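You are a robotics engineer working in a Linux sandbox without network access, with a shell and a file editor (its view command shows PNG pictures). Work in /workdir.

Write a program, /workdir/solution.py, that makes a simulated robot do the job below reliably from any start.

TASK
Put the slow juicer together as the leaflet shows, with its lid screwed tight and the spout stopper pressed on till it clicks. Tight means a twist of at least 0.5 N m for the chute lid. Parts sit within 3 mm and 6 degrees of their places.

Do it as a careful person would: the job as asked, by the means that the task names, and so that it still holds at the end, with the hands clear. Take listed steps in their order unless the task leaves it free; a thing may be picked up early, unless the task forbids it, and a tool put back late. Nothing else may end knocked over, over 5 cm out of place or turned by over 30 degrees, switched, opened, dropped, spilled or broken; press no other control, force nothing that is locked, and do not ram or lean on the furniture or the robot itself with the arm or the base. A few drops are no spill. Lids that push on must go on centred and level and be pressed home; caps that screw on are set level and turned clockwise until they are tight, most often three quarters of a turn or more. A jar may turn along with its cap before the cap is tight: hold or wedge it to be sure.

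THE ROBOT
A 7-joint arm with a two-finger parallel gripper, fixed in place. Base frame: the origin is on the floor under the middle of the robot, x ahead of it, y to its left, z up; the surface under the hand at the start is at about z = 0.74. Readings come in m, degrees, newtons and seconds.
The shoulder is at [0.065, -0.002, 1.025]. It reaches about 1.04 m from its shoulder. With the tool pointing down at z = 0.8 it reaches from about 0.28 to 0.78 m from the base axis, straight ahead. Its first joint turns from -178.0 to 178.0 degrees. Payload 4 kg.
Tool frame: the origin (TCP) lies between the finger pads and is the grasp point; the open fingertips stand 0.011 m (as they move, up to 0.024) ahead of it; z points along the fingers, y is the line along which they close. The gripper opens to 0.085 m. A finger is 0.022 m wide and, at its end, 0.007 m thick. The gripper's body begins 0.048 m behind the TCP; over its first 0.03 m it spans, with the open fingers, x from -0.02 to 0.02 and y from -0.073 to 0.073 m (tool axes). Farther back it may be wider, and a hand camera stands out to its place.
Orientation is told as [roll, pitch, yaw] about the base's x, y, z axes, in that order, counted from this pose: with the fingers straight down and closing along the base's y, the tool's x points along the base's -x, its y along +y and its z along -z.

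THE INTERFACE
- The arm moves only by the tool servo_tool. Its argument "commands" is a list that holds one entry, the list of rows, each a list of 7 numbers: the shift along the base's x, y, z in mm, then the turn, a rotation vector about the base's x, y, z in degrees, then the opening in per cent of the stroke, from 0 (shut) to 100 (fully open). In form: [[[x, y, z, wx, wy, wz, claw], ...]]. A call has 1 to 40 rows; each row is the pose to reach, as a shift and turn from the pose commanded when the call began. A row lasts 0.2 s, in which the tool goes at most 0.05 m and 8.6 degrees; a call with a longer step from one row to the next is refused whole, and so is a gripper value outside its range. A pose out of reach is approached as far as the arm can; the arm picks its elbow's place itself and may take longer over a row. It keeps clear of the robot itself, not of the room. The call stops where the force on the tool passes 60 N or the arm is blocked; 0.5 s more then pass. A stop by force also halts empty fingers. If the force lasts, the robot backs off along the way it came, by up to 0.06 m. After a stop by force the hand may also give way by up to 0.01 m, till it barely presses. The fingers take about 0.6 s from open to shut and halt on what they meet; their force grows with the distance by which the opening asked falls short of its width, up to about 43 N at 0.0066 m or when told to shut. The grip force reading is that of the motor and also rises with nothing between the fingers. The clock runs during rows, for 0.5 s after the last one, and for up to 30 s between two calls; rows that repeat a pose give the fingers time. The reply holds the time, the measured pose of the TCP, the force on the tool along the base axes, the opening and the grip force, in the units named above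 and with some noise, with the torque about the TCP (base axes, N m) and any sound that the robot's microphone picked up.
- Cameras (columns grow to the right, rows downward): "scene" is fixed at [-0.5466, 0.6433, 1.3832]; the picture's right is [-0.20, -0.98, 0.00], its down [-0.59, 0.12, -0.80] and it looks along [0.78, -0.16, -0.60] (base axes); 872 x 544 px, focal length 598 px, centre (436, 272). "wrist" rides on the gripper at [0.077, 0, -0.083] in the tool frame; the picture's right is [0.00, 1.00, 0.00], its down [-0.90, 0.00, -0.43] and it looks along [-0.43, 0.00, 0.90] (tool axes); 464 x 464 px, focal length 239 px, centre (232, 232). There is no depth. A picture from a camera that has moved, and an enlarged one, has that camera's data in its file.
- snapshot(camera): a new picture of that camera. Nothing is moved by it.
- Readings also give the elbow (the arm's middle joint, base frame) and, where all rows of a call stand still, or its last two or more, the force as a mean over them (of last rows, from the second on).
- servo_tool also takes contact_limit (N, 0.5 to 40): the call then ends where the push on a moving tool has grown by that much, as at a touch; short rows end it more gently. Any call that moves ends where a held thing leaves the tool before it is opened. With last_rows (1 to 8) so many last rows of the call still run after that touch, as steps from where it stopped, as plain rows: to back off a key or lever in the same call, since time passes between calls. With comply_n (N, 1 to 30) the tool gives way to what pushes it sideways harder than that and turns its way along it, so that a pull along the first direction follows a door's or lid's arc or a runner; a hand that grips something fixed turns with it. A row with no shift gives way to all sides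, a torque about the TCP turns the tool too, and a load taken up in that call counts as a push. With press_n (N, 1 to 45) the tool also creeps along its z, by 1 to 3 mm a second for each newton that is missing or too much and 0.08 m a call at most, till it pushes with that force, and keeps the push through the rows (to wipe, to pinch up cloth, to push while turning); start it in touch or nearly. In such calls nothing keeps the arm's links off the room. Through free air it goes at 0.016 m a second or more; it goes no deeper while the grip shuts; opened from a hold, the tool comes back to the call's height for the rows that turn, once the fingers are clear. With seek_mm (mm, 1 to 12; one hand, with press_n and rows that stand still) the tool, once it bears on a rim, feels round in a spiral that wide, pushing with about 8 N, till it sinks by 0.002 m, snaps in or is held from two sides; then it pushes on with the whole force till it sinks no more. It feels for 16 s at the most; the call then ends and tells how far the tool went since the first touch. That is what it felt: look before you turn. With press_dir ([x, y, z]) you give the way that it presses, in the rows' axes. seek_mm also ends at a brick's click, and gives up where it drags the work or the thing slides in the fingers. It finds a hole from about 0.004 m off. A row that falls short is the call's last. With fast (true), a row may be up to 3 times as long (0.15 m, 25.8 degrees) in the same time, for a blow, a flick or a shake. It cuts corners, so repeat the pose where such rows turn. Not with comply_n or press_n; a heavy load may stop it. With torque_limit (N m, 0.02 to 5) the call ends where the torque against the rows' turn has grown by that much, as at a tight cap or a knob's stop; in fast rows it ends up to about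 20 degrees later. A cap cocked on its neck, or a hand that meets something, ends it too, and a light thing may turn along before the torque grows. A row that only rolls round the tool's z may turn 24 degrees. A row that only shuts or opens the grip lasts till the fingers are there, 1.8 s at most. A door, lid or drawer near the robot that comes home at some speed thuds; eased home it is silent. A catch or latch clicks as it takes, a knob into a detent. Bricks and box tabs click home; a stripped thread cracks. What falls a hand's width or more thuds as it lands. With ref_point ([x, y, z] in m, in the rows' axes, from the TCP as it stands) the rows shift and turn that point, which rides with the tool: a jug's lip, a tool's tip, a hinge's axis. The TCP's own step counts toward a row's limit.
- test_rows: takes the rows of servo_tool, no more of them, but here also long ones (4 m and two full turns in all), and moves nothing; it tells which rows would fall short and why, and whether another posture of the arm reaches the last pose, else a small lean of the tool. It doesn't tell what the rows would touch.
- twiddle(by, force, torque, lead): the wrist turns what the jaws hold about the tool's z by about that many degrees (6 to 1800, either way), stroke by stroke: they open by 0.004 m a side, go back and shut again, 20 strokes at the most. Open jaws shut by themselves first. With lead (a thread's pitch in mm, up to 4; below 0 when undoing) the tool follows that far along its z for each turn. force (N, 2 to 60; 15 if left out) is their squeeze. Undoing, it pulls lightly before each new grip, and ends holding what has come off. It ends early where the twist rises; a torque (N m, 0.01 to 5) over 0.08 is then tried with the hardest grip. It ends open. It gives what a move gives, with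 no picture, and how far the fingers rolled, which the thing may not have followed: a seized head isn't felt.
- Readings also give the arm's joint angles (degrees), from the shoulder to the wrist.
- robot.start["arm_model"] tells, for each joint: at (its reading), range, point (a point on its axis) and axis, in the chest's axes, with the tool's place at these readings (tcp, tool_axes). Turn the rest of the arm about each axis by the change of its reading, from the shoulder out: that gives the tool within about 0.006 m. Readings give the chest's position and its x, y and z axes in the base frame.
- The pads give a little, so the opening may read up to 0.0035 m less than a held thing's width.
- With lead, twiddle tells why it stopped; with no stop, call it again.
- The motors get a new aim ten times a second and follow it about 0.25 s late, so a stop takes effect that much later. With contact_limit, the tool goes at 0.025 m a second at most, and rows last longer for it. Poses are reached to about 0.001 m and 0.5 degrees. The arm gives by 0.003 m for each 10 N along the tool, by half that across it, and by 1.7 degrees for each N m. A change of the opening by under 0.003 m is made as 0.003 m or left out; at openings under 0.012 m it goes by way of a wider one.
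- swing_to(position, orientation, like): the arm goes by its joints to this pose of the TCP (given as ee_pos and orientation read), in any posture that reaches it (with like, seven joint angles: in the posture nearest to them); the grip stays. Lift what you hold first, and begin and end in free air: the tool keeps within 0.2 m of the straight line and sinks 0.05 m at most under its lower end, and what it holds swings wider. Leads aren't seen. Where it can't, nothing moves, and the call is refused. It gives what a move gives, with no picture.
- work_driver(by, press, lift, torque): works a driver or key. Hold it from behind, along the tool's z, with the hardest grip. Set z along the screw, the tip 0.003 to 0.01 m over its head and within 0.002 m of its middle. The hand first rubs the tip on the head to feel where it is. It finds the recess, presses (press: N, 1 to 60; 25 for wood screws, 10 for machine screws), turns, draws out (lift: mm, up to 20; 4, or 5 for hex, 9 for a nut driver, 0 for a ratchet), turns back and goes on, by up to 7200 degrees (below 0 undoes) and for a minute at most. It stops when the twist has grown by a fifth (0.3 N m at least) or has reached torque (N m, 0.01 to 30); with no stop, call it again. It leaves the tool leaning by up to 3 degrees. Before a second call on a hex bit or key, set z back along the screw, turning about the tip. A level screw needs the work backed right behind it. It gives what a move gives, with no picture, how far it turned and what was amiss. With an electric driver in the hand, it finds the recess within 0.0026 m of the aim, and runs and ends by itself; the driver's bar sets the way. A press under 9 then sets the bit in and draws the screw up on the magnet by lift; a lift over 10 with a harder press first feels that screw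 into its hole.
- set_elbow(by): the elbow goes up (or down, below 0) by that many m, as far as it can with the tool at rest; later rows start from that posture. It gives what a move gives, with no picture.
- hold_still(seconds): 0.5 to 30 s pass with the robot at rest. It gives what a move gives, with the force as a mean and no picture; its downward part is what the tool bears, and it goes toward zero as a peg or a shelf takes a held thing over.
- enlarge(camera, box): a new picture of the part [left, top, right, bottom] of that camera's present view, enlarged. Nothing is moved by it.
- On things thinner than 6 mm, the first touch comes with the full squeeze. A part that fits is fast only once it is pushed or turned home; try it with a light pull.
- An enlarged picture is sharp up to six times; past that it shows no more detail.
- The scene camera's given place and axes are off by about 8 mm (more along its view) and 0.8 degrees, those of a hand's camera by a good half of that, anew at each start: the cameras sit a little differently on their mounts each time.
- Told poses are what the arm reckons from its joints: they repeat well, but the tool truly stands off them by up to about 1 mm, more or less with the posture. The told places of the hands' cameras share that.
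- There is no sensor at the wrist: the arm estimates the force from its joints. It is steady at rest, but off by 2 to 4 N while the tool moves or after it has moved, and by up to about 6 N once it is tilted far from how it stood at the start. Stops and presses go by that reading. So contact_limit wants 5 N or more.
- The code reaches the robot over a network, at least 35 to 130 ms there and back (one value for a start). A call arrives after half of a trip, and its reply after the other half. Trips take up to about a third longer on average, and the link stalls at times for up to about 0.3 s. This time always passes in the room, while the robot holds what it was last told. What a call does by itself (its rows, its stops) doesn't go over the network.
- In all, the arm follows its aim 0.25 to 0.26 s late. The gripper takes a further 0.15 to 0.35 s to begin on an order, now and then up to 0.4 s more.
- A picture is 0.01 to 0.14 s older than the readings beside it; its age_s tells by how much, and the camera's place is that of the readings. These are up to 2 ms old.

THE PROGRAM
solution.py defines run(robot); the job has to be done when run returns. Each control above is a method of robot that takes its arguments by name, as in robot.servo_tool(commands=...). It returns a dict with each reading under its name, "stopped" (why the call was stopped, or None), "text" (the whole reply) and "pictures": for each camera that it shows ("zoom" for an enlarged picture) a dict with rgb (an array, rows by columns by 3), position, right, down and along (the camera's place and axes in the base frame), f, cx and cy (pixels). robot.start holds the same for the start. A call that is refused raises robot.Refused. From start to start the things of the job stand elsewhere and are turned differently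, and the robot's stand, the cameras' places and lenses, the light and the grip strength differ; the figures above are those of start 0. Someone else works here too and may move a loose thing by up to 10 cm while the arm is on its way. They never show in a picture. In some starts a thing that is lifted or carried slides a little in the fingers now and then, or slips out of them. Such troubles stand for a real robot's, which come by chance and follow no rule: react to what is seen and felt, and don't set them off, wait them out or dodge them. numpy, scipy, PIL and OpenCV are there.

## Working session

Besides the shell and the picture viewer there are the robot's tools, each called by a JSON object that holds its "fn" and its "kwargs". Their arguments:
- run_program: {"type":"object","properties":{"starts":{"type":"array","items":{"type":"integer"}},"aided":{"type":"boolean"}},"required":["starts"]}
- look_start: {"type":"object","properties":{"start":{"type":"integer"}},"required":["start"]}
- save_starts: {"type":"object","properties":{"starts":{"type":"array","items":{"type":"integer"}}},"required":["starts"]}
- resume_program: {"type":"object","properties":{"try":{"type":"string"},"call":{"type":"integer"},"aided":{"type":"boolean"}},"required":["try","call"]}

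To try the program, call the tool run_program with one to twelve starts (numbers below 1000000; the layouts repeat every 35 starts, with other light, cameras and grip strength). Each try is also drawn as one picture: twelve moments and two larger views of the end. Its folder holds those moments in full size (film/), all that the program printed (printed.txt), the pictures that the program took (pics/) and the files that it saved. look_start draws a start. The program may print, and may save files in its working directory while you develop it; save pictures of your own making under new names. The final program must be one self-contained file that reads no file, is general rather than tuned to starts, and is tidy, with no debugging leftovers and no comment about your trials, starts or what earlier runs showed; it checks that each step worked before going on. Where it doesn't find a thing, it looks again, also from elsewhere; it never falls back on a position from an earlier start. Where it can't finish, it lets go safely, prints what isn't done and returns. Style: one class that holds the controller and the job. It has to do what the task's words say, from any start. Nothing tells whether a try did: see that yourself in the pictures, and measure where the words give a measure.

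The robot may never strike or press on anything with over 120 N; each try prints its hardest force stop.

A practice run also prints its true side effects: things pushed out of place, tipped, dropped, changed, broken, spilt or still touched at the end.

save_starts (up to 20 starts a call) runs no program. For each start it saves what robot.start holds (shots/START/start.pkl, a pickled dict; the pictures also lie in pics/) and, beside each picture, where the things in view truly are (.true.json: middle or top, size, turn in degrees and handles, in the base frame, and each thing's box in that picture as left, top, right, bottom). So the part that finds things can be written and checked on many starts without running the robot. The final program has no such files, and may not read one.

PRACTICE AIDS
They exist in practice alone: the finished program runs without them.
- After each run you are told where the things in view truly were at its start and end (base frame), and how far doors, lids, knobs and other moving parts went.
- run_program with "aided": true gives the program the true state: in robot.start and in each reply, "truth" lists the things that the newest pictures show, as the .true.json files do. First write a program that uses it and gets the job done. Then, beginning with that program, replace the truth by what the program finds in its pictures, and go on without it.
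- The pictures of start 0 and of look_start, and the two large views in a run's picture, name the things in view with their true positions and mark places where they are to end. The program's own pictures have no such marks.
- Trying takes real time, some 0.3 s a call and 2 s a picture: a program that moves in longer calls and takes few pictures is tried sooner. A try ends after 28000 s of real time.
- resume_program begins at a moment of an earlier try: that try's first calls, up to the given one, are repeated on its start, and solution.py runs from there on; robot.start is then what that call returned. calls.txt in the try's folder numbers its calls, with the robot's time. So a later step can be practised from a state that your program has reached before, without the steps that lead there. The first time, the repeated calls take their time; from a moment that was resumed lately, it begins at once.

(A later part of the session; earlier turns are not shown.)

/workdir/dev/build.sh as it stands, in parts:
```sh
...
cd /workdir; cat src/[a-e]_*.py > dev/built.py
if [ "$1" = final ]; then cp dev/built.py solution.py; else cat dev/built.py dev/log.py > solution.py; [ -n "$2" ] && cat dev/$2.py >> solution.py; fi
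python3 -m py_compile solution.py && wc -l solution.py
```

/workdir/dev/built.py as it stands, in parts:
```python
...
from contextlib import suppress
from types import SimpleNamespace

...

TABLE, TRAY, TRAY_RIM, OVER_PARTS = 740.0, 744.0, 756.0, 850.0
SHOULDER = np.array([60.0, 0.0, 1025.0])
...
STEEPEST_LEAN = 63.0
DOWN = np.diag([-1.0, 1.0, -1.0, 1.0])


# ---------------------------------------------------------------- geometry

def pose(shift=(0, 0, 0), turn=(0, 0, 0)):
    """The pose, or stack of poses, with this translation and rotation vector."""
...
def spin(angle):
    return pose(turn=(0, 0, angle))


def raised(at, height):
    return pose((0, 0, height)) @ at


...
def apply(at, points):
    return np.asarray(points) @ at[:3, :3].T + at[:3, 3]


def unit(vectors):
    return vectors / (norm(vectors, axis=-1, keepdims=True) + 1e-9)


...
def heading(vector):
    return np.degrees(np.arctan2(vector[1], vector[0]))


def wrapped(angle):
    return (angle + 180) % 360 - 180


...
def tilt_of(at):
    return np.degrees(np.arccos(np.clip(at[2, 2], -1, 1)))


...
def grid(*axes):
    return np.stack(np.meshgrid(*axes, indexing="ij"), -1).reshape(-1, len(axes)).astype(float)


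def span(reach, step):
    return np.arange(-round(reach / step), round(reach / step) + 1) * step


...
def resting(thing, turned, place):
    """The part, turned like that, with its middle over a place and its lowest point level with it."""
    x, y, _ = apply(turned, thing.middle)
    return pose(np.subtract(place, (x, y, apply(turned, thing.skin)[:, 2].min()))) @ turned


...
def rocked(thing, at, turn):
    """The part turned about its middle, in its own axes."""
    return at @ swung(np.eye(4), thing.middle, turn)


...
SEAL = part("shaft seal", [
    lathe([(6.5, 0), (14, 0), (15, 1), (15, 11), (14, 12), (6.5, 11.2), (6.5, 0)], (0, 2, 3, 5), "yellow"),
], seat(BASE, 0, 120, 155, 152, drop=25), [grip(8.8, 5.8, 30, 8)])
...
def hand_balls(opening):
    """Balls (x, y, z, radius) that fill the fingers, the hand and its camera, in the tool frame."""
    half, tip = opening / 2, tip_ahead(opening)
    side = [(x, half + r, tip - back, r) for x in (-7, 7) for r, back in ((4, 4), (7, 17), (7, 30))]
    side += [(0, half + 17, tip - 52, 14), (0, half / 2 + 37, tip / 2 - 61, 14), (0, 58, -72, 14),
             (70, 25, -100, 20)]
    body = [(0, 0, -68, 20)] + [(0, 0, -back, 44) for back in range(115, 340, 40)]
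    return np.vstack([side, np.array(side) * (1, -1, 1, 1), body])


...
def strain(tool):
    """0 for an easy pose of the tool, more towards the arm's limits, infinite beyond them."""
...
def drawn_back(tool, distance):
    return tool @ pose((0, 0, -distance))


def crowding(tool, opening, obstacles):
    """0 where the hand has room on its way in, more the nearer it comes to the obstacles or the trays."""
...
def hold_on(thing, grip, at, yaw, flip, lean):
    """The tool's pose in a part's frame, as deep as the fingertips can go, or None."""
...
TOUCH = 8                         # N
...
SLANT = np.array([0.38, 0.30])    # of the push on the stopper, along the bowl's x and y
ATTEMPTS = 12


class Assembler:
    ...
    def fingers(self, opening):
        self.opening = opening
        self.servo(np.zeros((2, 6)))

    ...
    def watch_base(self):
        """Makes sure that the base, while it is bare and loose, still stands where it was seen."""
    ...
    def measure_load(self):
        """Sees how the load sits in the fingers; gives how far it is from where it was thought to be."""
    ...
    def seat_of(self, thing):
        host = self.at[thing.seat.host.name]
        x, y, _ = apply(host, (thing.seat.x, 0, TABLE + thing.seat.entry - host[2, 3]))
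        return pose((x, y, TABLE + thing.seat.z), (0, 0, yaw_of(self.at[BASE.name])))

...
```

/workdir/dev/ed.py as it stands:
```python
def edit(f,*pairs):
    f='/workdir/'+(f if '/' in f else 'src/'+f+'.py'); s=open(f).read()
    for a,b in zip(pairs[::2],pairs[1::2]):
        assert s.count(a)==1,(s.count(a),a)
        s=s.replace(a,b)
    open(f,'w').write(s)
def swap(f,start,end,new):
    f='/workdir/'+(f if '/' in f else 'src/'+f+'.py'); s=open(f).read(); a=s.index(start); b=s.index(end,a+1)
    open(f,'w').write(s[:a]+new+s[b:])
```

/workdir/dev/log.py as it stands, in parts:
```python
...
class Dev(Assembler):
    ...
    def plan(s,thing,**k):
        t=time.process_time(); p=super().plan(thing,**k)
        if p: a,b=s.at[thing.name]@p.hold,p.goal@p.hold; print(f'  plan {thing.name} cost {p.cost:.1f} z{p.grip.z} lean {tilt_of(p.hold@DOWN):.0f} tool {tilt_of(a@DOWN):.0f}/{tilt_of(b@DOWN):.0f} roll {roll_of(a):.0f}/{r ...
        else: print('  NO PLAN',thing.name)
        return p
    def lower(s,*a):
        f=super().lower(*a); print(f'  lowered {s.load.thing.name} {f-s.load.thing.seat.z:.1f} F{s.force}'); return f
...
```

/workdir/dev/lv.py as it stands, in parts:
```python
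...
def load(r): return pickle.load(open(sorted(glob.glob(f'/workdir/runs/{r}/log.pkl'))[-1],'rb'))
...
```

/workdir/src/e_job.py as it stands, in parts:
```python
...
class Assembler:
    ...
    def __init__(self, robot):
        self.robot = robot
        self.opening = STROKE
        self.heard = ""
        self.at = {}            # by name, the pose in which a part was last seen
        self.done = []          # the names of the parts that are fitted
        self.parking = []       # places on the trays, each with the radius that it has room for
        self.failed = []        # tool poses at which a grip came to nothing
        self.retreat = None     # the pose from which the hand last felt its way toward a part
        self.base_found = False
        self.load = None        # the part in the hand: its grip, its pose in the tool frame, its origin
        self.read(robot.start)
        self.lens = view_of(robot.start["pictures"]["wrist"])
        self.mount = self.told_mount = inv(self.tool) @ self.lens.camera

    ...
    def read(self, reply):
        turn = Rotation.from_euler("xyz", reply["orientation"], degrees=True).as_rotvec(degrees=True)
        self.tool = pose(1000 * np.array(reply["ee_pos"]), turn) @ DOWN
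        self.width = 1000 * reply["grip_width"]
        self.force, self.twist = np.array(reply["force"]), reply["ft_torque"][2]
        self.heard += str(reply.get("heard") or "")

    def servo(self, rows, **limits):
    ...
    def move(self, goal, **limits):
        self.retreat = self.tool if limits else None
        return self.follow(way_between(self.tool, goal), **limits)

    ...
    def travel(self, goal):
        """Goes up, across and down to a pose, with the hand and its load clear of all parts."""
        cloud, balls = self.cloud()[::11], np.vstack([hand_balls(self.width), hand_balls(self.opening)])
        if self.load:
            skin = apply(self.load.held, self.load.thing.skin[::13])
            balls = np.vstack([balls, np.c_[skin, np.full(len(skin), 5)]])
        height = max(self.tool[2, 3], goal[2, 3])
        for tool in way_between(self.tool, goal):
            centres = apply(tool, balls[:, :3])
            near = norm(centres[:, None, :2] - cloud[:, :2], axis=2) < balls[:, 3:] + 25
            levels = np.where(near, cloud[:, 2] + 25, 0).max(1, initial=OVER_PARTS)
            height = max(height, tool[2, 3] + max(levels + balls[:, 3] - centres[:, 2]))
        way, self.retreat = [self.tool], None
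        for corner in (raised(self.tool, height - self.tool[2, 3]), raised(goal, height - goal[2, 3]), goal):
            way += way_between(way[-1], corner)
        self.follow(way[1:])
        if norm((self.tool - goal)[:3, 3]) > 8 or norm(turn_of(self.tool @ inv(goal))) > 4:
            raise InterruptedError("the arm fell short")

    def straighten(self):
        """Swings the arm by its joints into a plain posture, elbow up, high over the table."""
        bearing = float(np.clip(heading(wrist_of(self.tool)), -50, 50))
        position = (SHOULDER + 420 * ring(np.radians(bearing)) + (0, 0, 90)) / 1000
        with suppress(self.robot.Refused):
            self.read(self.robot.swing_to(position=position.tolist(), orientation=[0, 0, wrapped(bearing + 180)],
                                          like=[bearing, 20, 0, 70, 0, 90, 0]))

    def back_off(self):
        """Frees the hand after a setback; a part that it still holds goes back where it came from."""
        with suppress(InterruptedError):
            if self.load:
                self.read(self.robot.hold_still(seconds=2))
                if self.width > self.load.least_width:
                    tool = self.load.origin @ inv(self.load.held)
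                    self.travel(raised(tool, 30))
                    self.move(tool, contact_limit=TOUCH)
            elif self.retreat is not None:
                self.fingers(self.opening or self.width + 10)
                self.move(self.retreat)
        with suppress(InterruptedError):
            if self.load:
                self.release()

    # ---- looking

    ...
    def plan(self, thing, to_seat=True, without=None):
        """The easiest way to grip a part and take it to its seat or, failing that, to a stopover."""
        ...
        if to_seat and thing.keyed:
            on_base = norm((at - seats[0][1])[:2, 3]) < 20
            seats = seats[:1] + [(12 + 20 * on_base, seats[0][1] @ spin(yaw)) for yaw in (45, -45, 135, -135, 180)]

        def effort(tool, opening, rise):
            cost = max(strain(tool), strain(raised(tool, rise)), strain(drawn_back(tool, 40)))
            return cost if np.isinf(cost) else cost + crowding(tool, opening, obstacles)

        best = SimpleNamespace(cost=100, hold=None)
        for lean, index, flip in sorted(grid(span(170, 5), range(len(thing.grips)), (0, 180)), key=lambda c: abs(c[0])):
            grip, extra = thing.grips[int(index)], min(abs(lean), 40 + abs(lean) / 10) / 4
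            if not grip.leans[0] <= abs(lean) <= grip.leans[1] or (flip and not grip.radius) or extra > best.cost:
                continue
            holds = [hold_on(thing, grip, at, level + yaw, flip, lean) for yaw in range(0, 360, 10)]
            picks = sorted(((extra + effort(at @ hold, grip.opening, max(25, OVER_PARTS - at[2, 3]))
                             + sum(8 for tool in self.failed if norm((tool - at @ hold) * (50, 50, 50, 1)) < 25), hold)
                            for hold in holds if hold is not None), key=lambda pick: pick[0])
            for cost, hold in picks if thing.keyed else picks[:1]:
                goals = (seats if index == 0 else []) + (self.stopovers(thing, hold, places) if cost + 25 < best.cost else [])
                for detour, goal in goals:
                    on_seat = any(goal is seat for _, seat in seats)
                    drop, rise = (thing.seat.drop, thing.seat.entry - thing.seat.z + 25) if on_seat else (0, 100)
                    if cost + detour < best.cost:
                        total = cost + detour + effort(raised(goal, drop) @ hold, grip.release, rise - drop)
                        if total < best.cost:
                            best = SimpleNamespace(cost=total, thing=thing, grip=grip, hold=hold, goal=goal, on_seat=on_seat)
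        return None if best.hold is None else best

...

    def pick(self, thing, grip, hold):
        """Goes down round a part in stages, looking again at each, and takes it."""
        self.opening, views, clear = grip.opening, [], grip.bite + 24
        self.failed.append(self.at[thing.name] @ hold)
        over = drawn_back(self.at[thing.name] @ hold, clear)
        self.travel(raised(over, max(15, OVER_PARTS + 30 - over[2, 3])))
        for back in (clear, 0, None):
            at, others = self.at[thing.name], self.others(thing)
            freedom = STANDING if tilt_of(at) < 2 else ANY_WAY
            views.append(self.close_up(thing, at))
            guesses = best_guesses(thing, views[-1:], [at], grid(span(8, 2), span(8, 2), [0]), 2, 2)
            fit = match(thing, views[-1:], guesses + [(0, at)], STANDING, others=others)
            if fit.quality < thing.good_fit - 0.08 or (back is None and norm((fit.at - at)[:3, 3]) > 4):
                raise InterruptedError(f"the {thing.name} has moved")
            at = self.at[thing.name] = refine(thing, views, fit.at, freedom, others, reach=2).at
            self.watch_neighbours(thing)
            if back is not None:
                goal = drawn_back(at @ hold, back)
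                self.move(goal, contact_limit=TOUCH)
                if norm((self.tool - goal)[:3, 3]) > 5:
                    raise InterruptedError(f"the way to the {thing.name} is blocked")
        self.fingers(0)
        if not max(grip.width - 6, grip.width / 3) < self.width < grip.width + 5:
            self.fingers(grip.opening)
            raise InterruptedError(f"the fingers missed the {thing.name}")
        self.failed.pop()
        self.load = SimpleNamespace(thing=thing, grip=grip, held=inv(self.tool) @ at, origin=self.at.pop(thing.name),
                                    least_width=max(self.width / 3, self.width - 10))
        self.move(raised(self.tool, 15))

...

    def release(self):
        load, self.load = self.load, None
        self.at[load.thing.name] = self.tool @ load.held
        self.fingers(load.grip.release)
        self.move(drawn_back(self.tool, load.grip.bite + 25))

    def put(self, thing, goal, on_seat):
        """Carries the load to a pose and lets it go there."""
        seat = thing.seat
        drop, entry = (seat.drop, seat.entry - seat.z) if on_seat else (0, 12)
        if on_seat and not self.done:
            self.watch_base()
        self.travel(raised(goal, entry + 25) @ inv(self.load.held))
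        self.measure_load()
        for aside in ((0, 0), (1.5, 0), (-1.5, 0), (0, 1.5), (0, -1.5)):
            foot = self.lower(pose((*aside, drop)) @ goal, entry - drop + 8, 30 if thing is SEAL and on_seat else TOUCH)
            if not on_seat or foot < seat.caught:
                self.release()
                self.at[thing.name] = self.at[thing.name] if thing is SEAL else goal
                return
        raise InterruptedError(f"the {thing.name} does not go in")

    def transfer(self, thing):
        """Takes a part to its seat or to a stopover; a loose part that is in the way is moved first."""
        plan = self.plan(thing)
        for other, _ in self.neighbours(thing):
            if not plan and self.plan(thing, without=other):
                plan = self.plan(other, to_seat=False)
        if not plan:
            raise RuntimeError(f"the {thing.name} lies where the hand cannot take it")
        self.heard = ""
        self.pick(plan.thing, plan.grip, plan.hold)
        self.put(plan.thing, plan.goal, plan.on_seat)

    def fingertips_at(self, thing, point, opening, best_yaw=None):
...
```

View /workdir/tmp/a.png

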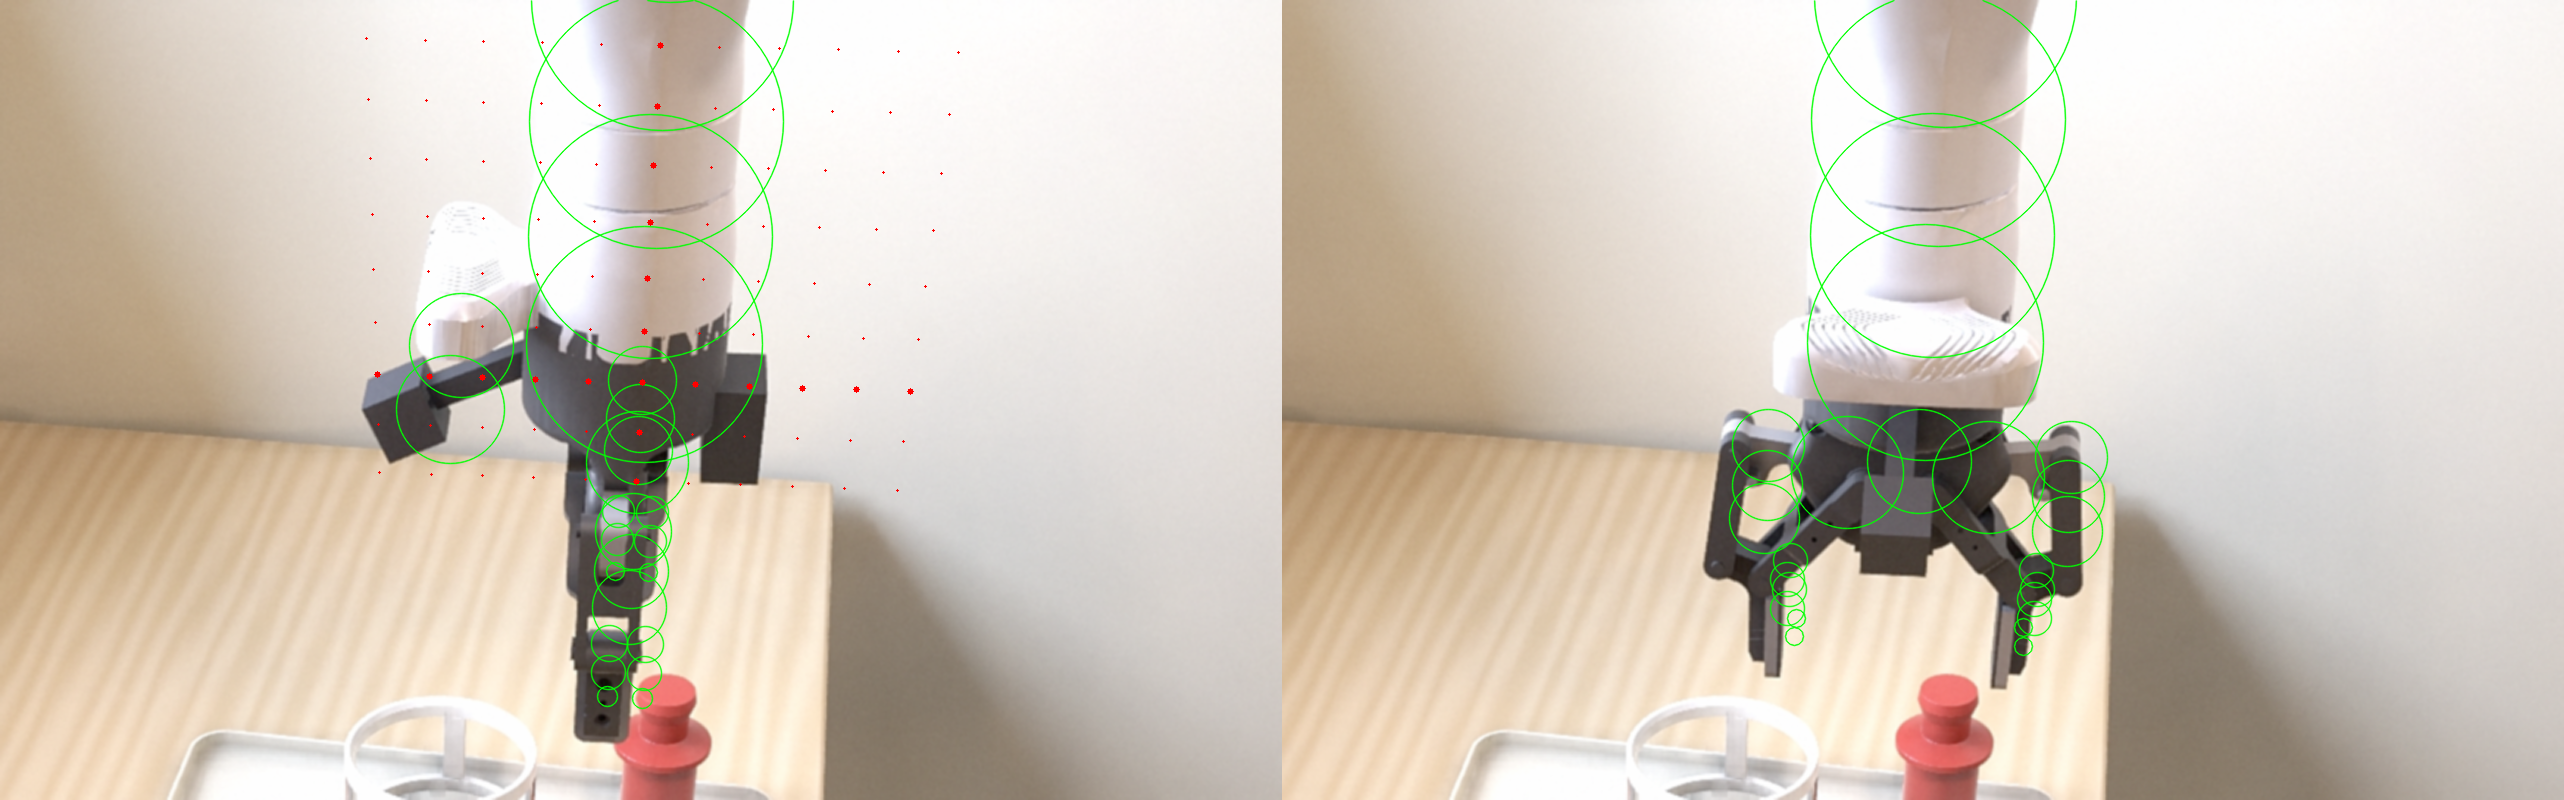

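```bash
cd /workdir; dev/py - <<'E'
from ed import *
edit('c_arm','''             (70, 25, -100, 20)]
    body = [(0, 0, -68, 20)] + [(0, 0, -back, 44) for back in range(115, 340, 40)]''','''             (58, 27, -152, 20)]
    body = [(0, 0, -68, 20), (81, 0, -97, 17), (55, 0, -108, 12), (-43, 0, -92, 17)]
    body += [(0, 0, -back, 44) for back in range(115, 340, 40)]''')
edit('e_job',
'''        self.force, self.twist = np.array(reply["force"]), reply["ft_torque"][2]
''','''        self.force, self.twist = np.array(reply["force"]), reply["ft_torque"][2]
        self.contorted = abs(wrapped(reply["joint angles"][2])) > 60 or reply["joint angles"][5] < 0
''',
'''            if self.load:
                self.release()

''','''            if self.load:
                x, y, _ = apply(self.tool @ self.load.held, self.load.thing.middle)
                below = [at for at in (self.load.origin, self.load.goal) if norm(at[:2, 3] - (x, y)) < 50]
                self.release(below[0] if below else pose((x, y, TRAY)))
            if self.contorted:
                self.move(raised(self.tool, OVER_ALL - self.tool[2, 3]))
                self.straighten()

''',
'(0, 0, 90)) / 1000','(0, 0, OVER_ALL - SHOULDER[2])) / 1000',
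'''    def release(self):
        load, self.load = self.load, None
        self.at[load.thing.name] = self.tool @ load.held
''','''    def release(self, expected):
        load, self.load = self.load, None
        self.at[load.thing.name] = expected
''',
'''                self.release()
                self.at[thing.name] = self.at[thing.name] if thing is SEAL else goal
''','''                self.release(self.tool @ self.load.held if thing is SEAL else goal)
''',
'''    def put(self, thing, goal, on_seat):
        """Carries the load to a pose and lets it go there."""
        seat = thing.seat
''','''    def put(self, plan):
        """Carries the load to its goal and lets it go there."""
        thing, seat, goal, on_seat = plan.thing, plan.thing.seat, plan.goal, plan.on_seat
''',
'self.travel(raised(goal, entry + 25) @ inv(self.load.held))','self.travel(plan.over @ inv(self.load.held))',
'''    def pick(self, thing, grip, hold):
        """Goes down round a part in stages, looking again at each, and takes it."""
''','''    def pick(self, plan):
        """Goes down round a part in stages, looking again at each, and takes it."""
        thing, grip, hold = plan.thing, plan.grip, plan.hold
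''',
'''        self.failed.append(self.at[thing.name] @ hold)
''','',
'''        self.failed.pop()
        self.load = SimpleNamespace(thing=thing, grip=grip, held=inv(self.tool) @ at, origin=self.at.pop(thing.name),
''','''        self.load = SimpleNamespace(**vars(plan), held=inv(self.tool) @ at, origin=self.at.pop(thing.name),
''',
'''            raise RuntimeError(f"the {thing.name} lies where the hand cannot take it")
        self.heard = ""
        self.pick(plan.thing, plan.grip, plan.hold)
        self.put(plan.thing, plan.goal, plan.on_seat)
''','''            raise InterruptedError(f"the {thing.name} lies where the hand cannot take it")
        self.heard = ""
        self.tried.append(self.at[plan.thing.name] @ plan.hold)
        self.pick(plan)
        self.put(plan)
        self.tried.pop()
''',
'self.failed = []        # tool poses at which a grip came to nothing','self.tried = []         # tool poses at which a grip came to nothing',
'for tool in self.failed','for tool in self.tried',
'''        def effort(tool, opening, rise):
            cost = max(strain(tool), strain(raised(tool, rise)), strain(drawn_back(tool, 40)))
''','''        def effort(tool, opening, over):
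            cost = max(strain(tool), strain(over), strain(drawn_back(tool, 40)))
''',
'''        best = SimpleNamespace(cost=100, hold=None)
''','''        best, lifted = SimpleNamespace(cost=100, hold=None), raised(at, max(25, OVER_PARTS - at[2, 3]))
''',
'effort(at @ hold, grip.opening, max(25, OVER_PARTS - at[2, 3]))','effort(at @ hold, grip.opening, lifted @ hold)',
)
swap('e_job','                for detour, goal in goals:','        return None if best.hold','''                for goal in (goal for goal in goals if cost + goal.detour < best.cost):
                    total = cost + goal.detour + effort(goal.let_go @ hold, grip.release, goal.over @ hold)
                    if total < best.cost:
                        best = SimpleNamespace(cost=total, thing=thing, grip=grip, hold=hold, goal=goal)
''')
edit('a_geom','TABLE, TRAY, TRAY_RIM, OVER_PARTS = 740.0, 744.0, 756.0, 850.0','TABLE, TRAY, TRAY_RIM, OVER_PARTS, OVER_ALL = 740.0, 744.0, 756.0, 850.0, 1115.0')
E
grep -h "seated \(juice\|pulp\)" runs/037_*/printed.txt runs/042_*/printed.txt | head -50 | awk '{printf "%s | ", $0} END {print ""}' | sed 's/  seated //g'; sed -n '/# ---- planning/,/def fingertips_at/p' src/e_job.py
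```

```text
juice cup True [1.  0.4 0.2] t0.2  | pulp cup True [ 0.1 -0.7  0. ] t0.0  | juice cup True [0.7 0.2 0.1] t0.2  | pulp cup True [0.6 0.3 0.6] t0.1  | juice cup True [-0.1  0.8  0.4] t0.1  | pulp cup True [-0.7 -0.2 -0.2] t0.0  | juice cup True [-1.  -1.   0.1] t0.1  | pulp cup True [-0.4  0.2  0.1] t0.1  | juice cup True [ 0.6 -0.7  0.9] t0.3  | pulp cup True [ 0.9 -0.9  0.1] t0.1  | juice cup True [-0.4 -0.4  0.5] t0.3  | pulp cup True [ 0.4 -0.5  0.3] t0.2  | juice cup True [-0.9 -0.3 -0. ] t0.1  | pulp cup True [-0.7 -0.2  0. ] t0.3  | juice cup True [-0.5 -0.2  0.3] t0.1  | pulp cup True [ 0.4 -0.1  0.1] t0.1  | juice cup True [-0.4  0.9  0.5] t0.1  | pulp cup True [-0.6  1.1  0.1] t0.1  | juice cup True [-0.9  0.1  0.2] t0.2  | pulp cup True [0.3 0.4 0. ] t0.2  | juice cup True [-0.8 -0.5  0.6] t0.1  | pulp cup True [ 0.8 -0.1 -0. ] t0.0  | juice cup True [-0.4 -0.2  0.5] t0.2  | pulp cup True [-0.2 -0.1 -0.4] t0.2  | juice cup True [0.3 0.9 0.5] t0.2  | juice cup True [ 0.6 -0.3  0.3] t0.3  | pulp cup True [ 1.2 -0.6 -0.1] t0.1  | juice cup True [-1.   0.2  0.2] t0.1  | pulp cup True [ 0.9  0.2 -0.7] t0.1  | juice cup True [-0.1  0.7  0.4] t0.2  | pulp cup True [0.8 0.3 0.3] t0.1  | juice cup True [-0.1  0.1 -0.1] t0.2  | pulp cup True [0.1 0.1 0.1] t0.1  | juice cup True [ 1.3 -0.5  0.2] t0.2  | pulp cup False [ 2. -1. -0.] t0.1  | pulp cup True [0.5 0.3 0. ] t0.1  | juice cup False [-1.8  0.2  0.1] t0.1  | juice cup True [ 0.8 -1.2 -0.2] t0.3  | pulp cup True [ 0.5  1.1 -0.3] t0.2  | juice cup True [0.2 0.6 0.1] t0.1  | pulp cup True [ 0.  -0.3  0.2] t0.1  | juice cup True [-0.  -0.8  0.1] t0.1  | pulp cup True [-0.5 -0.3  0.4] t0.1  | juice cup True [-1.  -0.2  0.9] t0.0  | pulp cup True [ 0.2 -0.5  0.4] t0.1  | juice cup True [-1.4 -0.4  0.2] t0.1  |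 pulp cup True [-1.1 -0.   0.2] t0.1  | 
    # ---- planning

    def seat_of(self, thing):
        host = self.at[thing.seat.host.name]
        x, y, _ = apply(host, (thing.seat.x, 0, TABLE + thing.seat.entry - host[2, 3]))
        return pose((x, y, TABLE + thing.seat.z), (0, 0, yaw_of(self.at[BASE.name])))

    def seated(self, thing, proud=2.6, tilt=5.0):
        """Whether a part was last seen in its place, standing out by no more than proud."""
        off = inv(self.seat_of(thing)) @ self.at[thing.name]
        x, y, z = apply(off, thing.middle) - thing.middle
        return (np.hypot(x, y) < thing.seat.play and -5 < z < proud and tilt_of(off) < tilt
                and not (thing.keyed and abs(yaw_of(off)) > 5))

    def stopovers(self, thing, hold, places):
        """Poses, each with its cost, in which to set a part down as near to upright as the hold allows."""
        lean, axis = tilt_of(hold @ DOWN), unit(np.cross(hold[:3, 2], (0, 0, -1)))
        tilts = {max(0, lean - tool_lean) for tool_lean in (60, 50, 40, 30)}
        return [(25 + tilt / 5 + 10 * (tilt > 20) + rank, pose(place, (0, 0, yaw)) @ down)
                for tilt in tilts if tilt <= max(0, tilt_of(self.at[thing.name]) - 40)
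                for down in [resting(thing, pose(turn=tilt * axis), (0, 0, 0))]
                for rank, place in enumerate(places) for yaw in range(0, 360, 20)]

    def plan(self, thing, to_seat=True, without=None):
        """The easiest way to grip a part and take it to its seat or, failing that, to a stopover."""
        at, cloud = self.at[thing.name], self.cloud(thing, without)
        if thing is SEAL and tilt_of(at) > 90:
            at = rocked(thing, at, (180, 0, 0))
        self.at[thing.name], obstacles, level = at, cKDTree(cloud), heading(at[2, :3])
        room = [(min(norm(cloud[:, :2] - place[:2], axis=1).min() - thing.size, radius - thing.radius + 1), place)
                for place, radius in self.parking if tilt_of(at) > 10 or norm(place - at[:3, 3]) > 50]
        places = [place for gap, place in sorted(room, key=lambda entry: -entry[0]) if gap > 0][:3]
        seats = [(0, self.seat_of(thing) @ spin(yaw)) for yaw in range(0, 360, 10)] if to_seat else []
        if to_seat and thing.keyed:
            on_base = norm((at - seats[0][1])[:2, 3]) < 20
            seats = seats[:1] + [(12 + 20 * on_base, seats[0][1] @ spin(yaw)) for yaw in (45, -45, 135, -135, 180)]

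        def effort(tool, opening, over):
            cost = max(strain(tool), strain(over), strain(drawn_back(tool, 40)))
            return cost if np.isinf(cost) else cost + crowding(tool, opening, obstacles)

        best, lifted = SimpleNamespace(cost=100, hold=None), raised(at, max(25, OVER_PARTS - at[2, 3]))
        for lean, index, flip in sorted(grid(span(170, 5), range(len(thing.grips)), (0, 180)), key=lambda c: abs(c[0])):
            grip, extra = thing.grips[int(index)], min(abs(lean), 40 + abs(lean) / 10) / 4
            if not grip.leans[0] <= abs(lean) <= grip.leans[1] or (flip and not grip.radius) or extra > best.cost:
                continue
            holds = [hold_on(thing, grip, at, level + yaw, flip, lean) for yaw in range(0, 360, 10)]
            picks = sorted(((extra + effort(at @ hold, grip.opening, lifted @ hold)
                             + sum(8 for tool in self.tried if norm((tool - at @ hold) * (50, 50, 50, 1)) < 25), hold)
                            for hold in holds if hold is not None), key=lambda pick: pick[0])
            for cost, hold in picks if thing.keyed else picks[:1]:
                goals = (seats if index == 0 else []) + (self.stopovers(thing, hold, places) if cost + 25 < best.cost else [])
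                for goal in (goal for goal in goals if cost + goal.detour < best.cost):
                    total = cost + goal.detour + effort(goal.let_go @ hold, grip.release, goal.over @ hold)
                    if total < best.cost:
                        best = SimpleNamespace(cost=total, thing=thing, grip=grip, hold=hold, goal=goal)
        return None if best.hold is None else best

    # ---- handling

    def pick(self, plan):
        """Goes down round a part in stages, looking again at each, and takes it."""
        thing, grip, hold = plan.thing, plan.grip, plan.hold
        self.opening, views, clear = grip.opening, [], grip.bite + 24
        over = drawn_back(self.at[thing.name] @ hold, clear)
        self.travel(raised(over, max(15, OVER_PARTS + 30 - over[2, 3])))
        for back in (clear, 0, None):
            at, others = self.at[thing.name], self.others(thing)
            freedom = STANDING if tilt_of(at) < 2 else ANY_WAY
            views.append(self.close_up(thing, at))
            guesses = best_guesses(thing, views[-1:], [at], grid(span(8, 2), span(8, 2), [0]), 2, 2)
            fit = match(thing, views[-1:], guesses + [(0, at)], STANDING, others=others)
            if fit.quality < thing.good_fit - 0.08 or (back is None and norm((fit.at - at)[:3, 3]) > 4):
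                raise InterruptedError(f"the {thing.name} has moved")
            at = self.at[thing.name] = refine(thing, views, fit.at, freedom, others, reach=2).at
            self.watch_neighbours(thing)
            if back is not None:
                goal = drawn_back(at @ hold, back)
                self.move(goal, contact_limit=TOUCH)
                if norm((self.tool - goal)[:3, 3]) > 5:
                    raise InterruptedError(f"the way to the {thing.name} is blocked")
        self.fingers(0)
        if not max(grip.width - 6, grip.width / 3) < self.width < grip.width + 5:
            self.fingers(grip.opening)
            raise InterruptedError(f"the fingers missed the {thing.name}")
        self.load = SimpleNamespace(**vars(plan), held=inv(self.tool) @ at, origin=self.at.pop(thing.name),
                                    least_width=max(self.width / 3, self.width - 10))
        self.move(raised(self.tool, 15))

    def lower(self, goal, clearance, push=TOUCH):
        """Lines the load up over a pose and lowers it till it touches; gives the height of its foot."""
        for _ in range(4):
            self.move(raised(goal, clearance) @ inv(self.load.held))
            if self.measure_load() < 1:
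                break
        self.move(raised(goal, clearance - 3) @ inv(self.load.held))
        self.move(raised(goal, -3) @ inv(self.load.held), contact_limit=push)
        return (self.tool @ self.load.held)[2, 3] - TABLE

    def release(self, expected):
        load, self.load = self.load, None
        self.at[load.thing.name] = expected
        self.fingers(load.grip.release)
        self.move(drawn_back(self.tool, load.grip.bite + 25))

    def put(self, plan):
        """Carries the load to its goal and lets it go there."""
        thing, seat, goal, on_seat = plan.thing, plan.thing.seat, plan.goal, plan.on_seat
        drop, entry = (seat.drop, seat.entry - seat.z) if on_seat else (0, 12)
        if on_seat and not self.done:
            self.watch_base()
        self.travel(plan.over @ inv(self.load.held))
        self.measure_load()
        for aside in ((0, 0), (1.5, 0), (-1.5, 0), (0, 1.5), (0, -1.5)):
            foot = self.lower(pose((*aside, drop)) @ goal, entry - drop + 8, 30 if thing is SEAL and on_seat else TOUCH)
            if not on_seat or foot < seat.caught:
                self.release(self.tool @ self.load.held if thing is SEAL else goal)
                return
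        raise InterruptedError(f"the {thing.name} does not go in")

    def transfer(self, thing):
        """Takes a part to its seat or to a stopover; a loose part that is in the way is moved first."""
        plan = self.plan(thing)
        for other, _ in self.neighbours(thing):
            if not plan and self.plan(thing, without=other):
                plan = self.plan(other, to_seat=False)
        if not plan:
            raise InterruptedError(f"the {thing.name} lies where the hand cannot take it")
        self.heard = ""
        self.tried.append(self.at[plan.thing.name] @ plan.hold)
        self.pick(plan)
        self.put(plan)
        self.tried.pop()

    def fingertips_at(self, thing, point, opening, best_yaw=None):
```

```bash
cd /workdir; dev/py - <<'E'
from ed import *
swap('e_job','    def stopovers','    # ---- handling','''    def seat_goals(self, thing):
        """The turns in which a part may go on its seat; a keyed one may have to be turned in two goes.

        It comes down a little to one side where that leaves it more room to swing in the fingers.
        """
        seat, at, cloud = thing.seat, self.seat_of(thing), self.cloud(thing)
        shifts = grid(span(24, 8), span(24, 8), [seat.entry - seat.z + 25])
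        room = cKDTree(cloud[cloud[:, 2] > TABLE + seat.entry + 15, :2]).query(at[:2, 3] + shifts[:, :2])[0]
        shift = shifts[np.argmax(np.minimum(room, thing.radius + 35) - norm(shifts[:, :2], axis=1) / 2)]
        turns = [(0, yaw) for yaw in range(0, 360, 10)]
        if thing.keyed:
            on_base = norm((self.at[thing.name] - at)[:2, 3]) < 20
            turns = [(0, 0)] + [(12 + 20 * on_base, yaw) for yaw in (45, -45, 135, -135, 180)]
        return [SimpleNamespace(cost=cost, at=at @ spin(yaw), over=pose(shift) @ at @ spin(yaw), on_seat=True,
                                drop=seat.drop, entry=seat.entry - seat.z) for cost, yaw in turns]

    def free_places(self, thing):
        """The roomiest few places on the trays to set a part down on."""
        at, cloud = self.at[thing.name], cKDTree(self.cloud(thing)[:, :2])
        room = [(min(cloud.query(place[:2])[0] - thing.size, radius - thing.radius + 1), place)
                for place, radius in self.parking if tilt_of(at) > 10 or norm(place - at[:3, 3]) > 50]
        return [place for gap, place in sorted(room, key=first, reverse=True) if gap > 0][:3]

    def stopovers(self, thing, hold, places):
        """Goals at which to set a part down, as near to upright as the hold allows."""
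        lean, axis = tilt_of(hold @ DOWN), unit(np.cross(hold[:3, 2], (0, 0, -1)))
        for tilt in {max(0, lean - tool_lean) for tool_lean in (60, 50, 40, 30)}:
            if tilt <= max(0, tilt_of(self.at[thing.name]) - 40):
                down = resting(thing, pose(turn=tilt * axis), (0, 0, 0))
                for (rank, place), yaw in product(enumerate(places), range(0, 360, 20)):
                    at = pose(place, (0, 0, yaw)) @ down
                    yield SimpleNamespace(cost=STOPOVER_COST + tilt / 5 + 10 * (tilt > 20) + rank, at=at,
                                          over=raised(at, 60), on_seat=False, drop=0, entry=12)

    def plan(self, thing, to_seat=True, without=None):
        """The easiest way to grip a part and take it to its seat or, failing that, to a stopover."""
        at = self.at[thing.name]
        if thing is SEAL and tilt_of(at) > 90:
            at = self.at[thing.name] = rocked(thing, at, (180, 0, 0))
        obstacles, places = cKDTree(self.cloud(thing, without)), self.free_places(thing)
        seats, lifted = self.seat_goals(thing) if to_seat else [], raised(at, max(25, OVER_PARTS - at[2, 3]))

        def effort(tool, opening, over):
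            cost = max(strain(tool), strain(over), strain(drawn_back(tool, 40)))
            failures = sum(norm((other - tool) * (50, 50, 50, 1)) < 25 for other in self.tried)
            return cost if np.isinf(cost) else cost + crowding(tool, opening, obstacles) + 8 * failures

        best, least = None, 100
        for lean, grip, flip in product(sorted(span(170, 5), key=abs), thing.grips, (0, 180)):
            extra = min(abs(lean), 40 + abs(lean) / 10) / 4
            if not grip.leans[0] <= abs(lean) <= grip.leans[1] or (flip and not grip.radius) or extra > least:
                continue
            holds = [hold_on(thing, grip, at, heading(at[2]) + yaw, flip, lean) for yaw in range(0, 360, 10)]
            picks = sorted(((extra + effort(at @ hold, grip.opening, lifted @ hold), hold)
                            for hold in holds if hold is not None), key=first)
            for cost, hold in picks if thing.keyed else picks[:1]:
                goals = list(self.stopovers(thing, hold, places)) if cost + STOPOVER_COST < least else []
                for goal in seats + goals if grip is thing.grips[0] else goals:
                    total = cost + goal.cost
                    if total < least:
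                        total += effort(raised(goal.at, goal.drop) @ hold, grip.release, goal.over @ hold)
                    if total < least:
                        least = total
                        best = SimpleNamespace(cost=total, thing=thing, grip=grip, hold=hold, goal=goal)
        return best

''')
swap('e_job','    def put(','    def transfer','''    def put(self, thing, goal):
        """Carries the load to its goal and lets it go there."""
        if goal.on_seat and not self.done:
            self.watch_base()
        self.travel(goal.over @ inv(self.load.held))
        self.measure_load()
        on_shaft = thing is SEAL and goal.on_seat
        for aside in ((0, 0), (1.5, 0), (-1.5, 0), (0, 1.5), (0, -1.5)):
            foot = self.lower(pose((*aside, goal.drop)) @ goal.at, goal.entry - goal.drop + 8,
                              30 if on_shaft else TOUCH)
            if not goal.on_seat or foot < thing.seat.caught:
                self.release(self.tool @ self.load.held if on_shaft else goal.at)
                return
        raise InterruptedError(f"the {thing.name} does not go in")

''')
edit('e_job','self.put(plan)','self.put(plan.thing, plan.goal)','(self.load.origin, self.load.goal)','(self.load.origin, self.load.goal.at)','def lower(self, goal, clearance, push=TOUCH)','def lower(self, goal, clearance, push)','ATTEMPTS = 12\n','STOPOVER_COST = 25\nATTEMPTS = 12\n')
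edit('a_geom','from types import','from itertools import product\nfrom operator import itemgetter\nfrom types import','DOWN = np.diag([-1.0, 1.0, -1.0, 1.0])\n','DOWN = np.diag([-1.0, 1.0, -1.0, 1.0])\n\nfirst = itemgetter(0)\n')
edit('dev/log.py','p.goal@p.hold','p.goal.at@p.hold','seat {p.on_seat} tilt {tilt_of(p.goal):.0f}','seat {p.goal.on_seat} tilt {tilt_of(p.goal.at):.0f} over {(p.goal.over-p.goal.at)[:3,3]}')
E
grep -n "lambda\|first" src/*.py | cut -c1-190; awk 'length>110 {c++} END {print c}' src/*.py
```

```text
src/a_geom.py:25:first = itemgetter(0)
src/b_parts.py:56:    It may first touch at the height entry, can only go home from under caught, and is let go drop early.
src/b_parts.py:62:    """Only the first grip suits the seat; the others serve to stand a fallen part up."""
src/d_sight.py:280:    for score, shift, at in sorted(ranked, key=lambda entry: -entry[0]):
src/d_sight.py:296:    return sorted(turned, key=lambda entry: -entry[0])[:count]
src/d_sight.py:302:        return max((refine(thing, views, at, freedom, **more) for at in poses), key=lambda fit: fit.evidence)
src/e_job.py:60:                               for tool in way[first:first + 40]], **limits)
src/e_job.py:61:                   for first in range(0, len(way), 40))
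src/e_job.py:80:        """The loose parts near this one, each with its pose, the nearest first."""
src/e_job.py:83:        return [(other, at) for gap, other, at in sorted(gaps, key=lambda entry: entry[0]) if gap < 210]
src/e_job.py:162:        self.travel(min(choices, key=lambda choice: choice[0])[1])
src/e_job.py:210:        for _, thing, fit in sorted(guesses, key=lambda guess: -guess[0] * guess[2].quality ** 2):
src/e_job.py:236:        for roll in sorted((-65, 65), key=lambda roll: abs(roll - roll_of(self.tool))):
src/e_job.py:262:        """Poses, the likeliest first, in which a fallen part may lie round a place or on the juicer."""
src/e_job.py:274:        return [fit.at for score, fit in sorted(fits, key=lambda f: -f[0] * f[1].quality) if fit.quality > 0.15]
src/e_job.py:279:        for place in sorted(self.lookouts() + [np.append(last_seen[:2], TRAY)], key=lambda p: norm(p - last_seen)):
src/e_job.py:371:        return [place for gap, place in sorted(room, key=first, reverse=True) if gap > 0][:3]
src/e_job.py:404:                            for hold in holds if hold is not None), key=first)
src/e_job.py:479:        """Takes a part to its seat or to a stopover; a loose part that is in the way is moved first."""
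src/e_job.py:502:        tool, self.opening = min(choices, key=lambda choice: choice[0])[1], opening
src/e_job.py:522:        A straight push would tip the bowl. So its tab is first turned against the base's fork,
29
```

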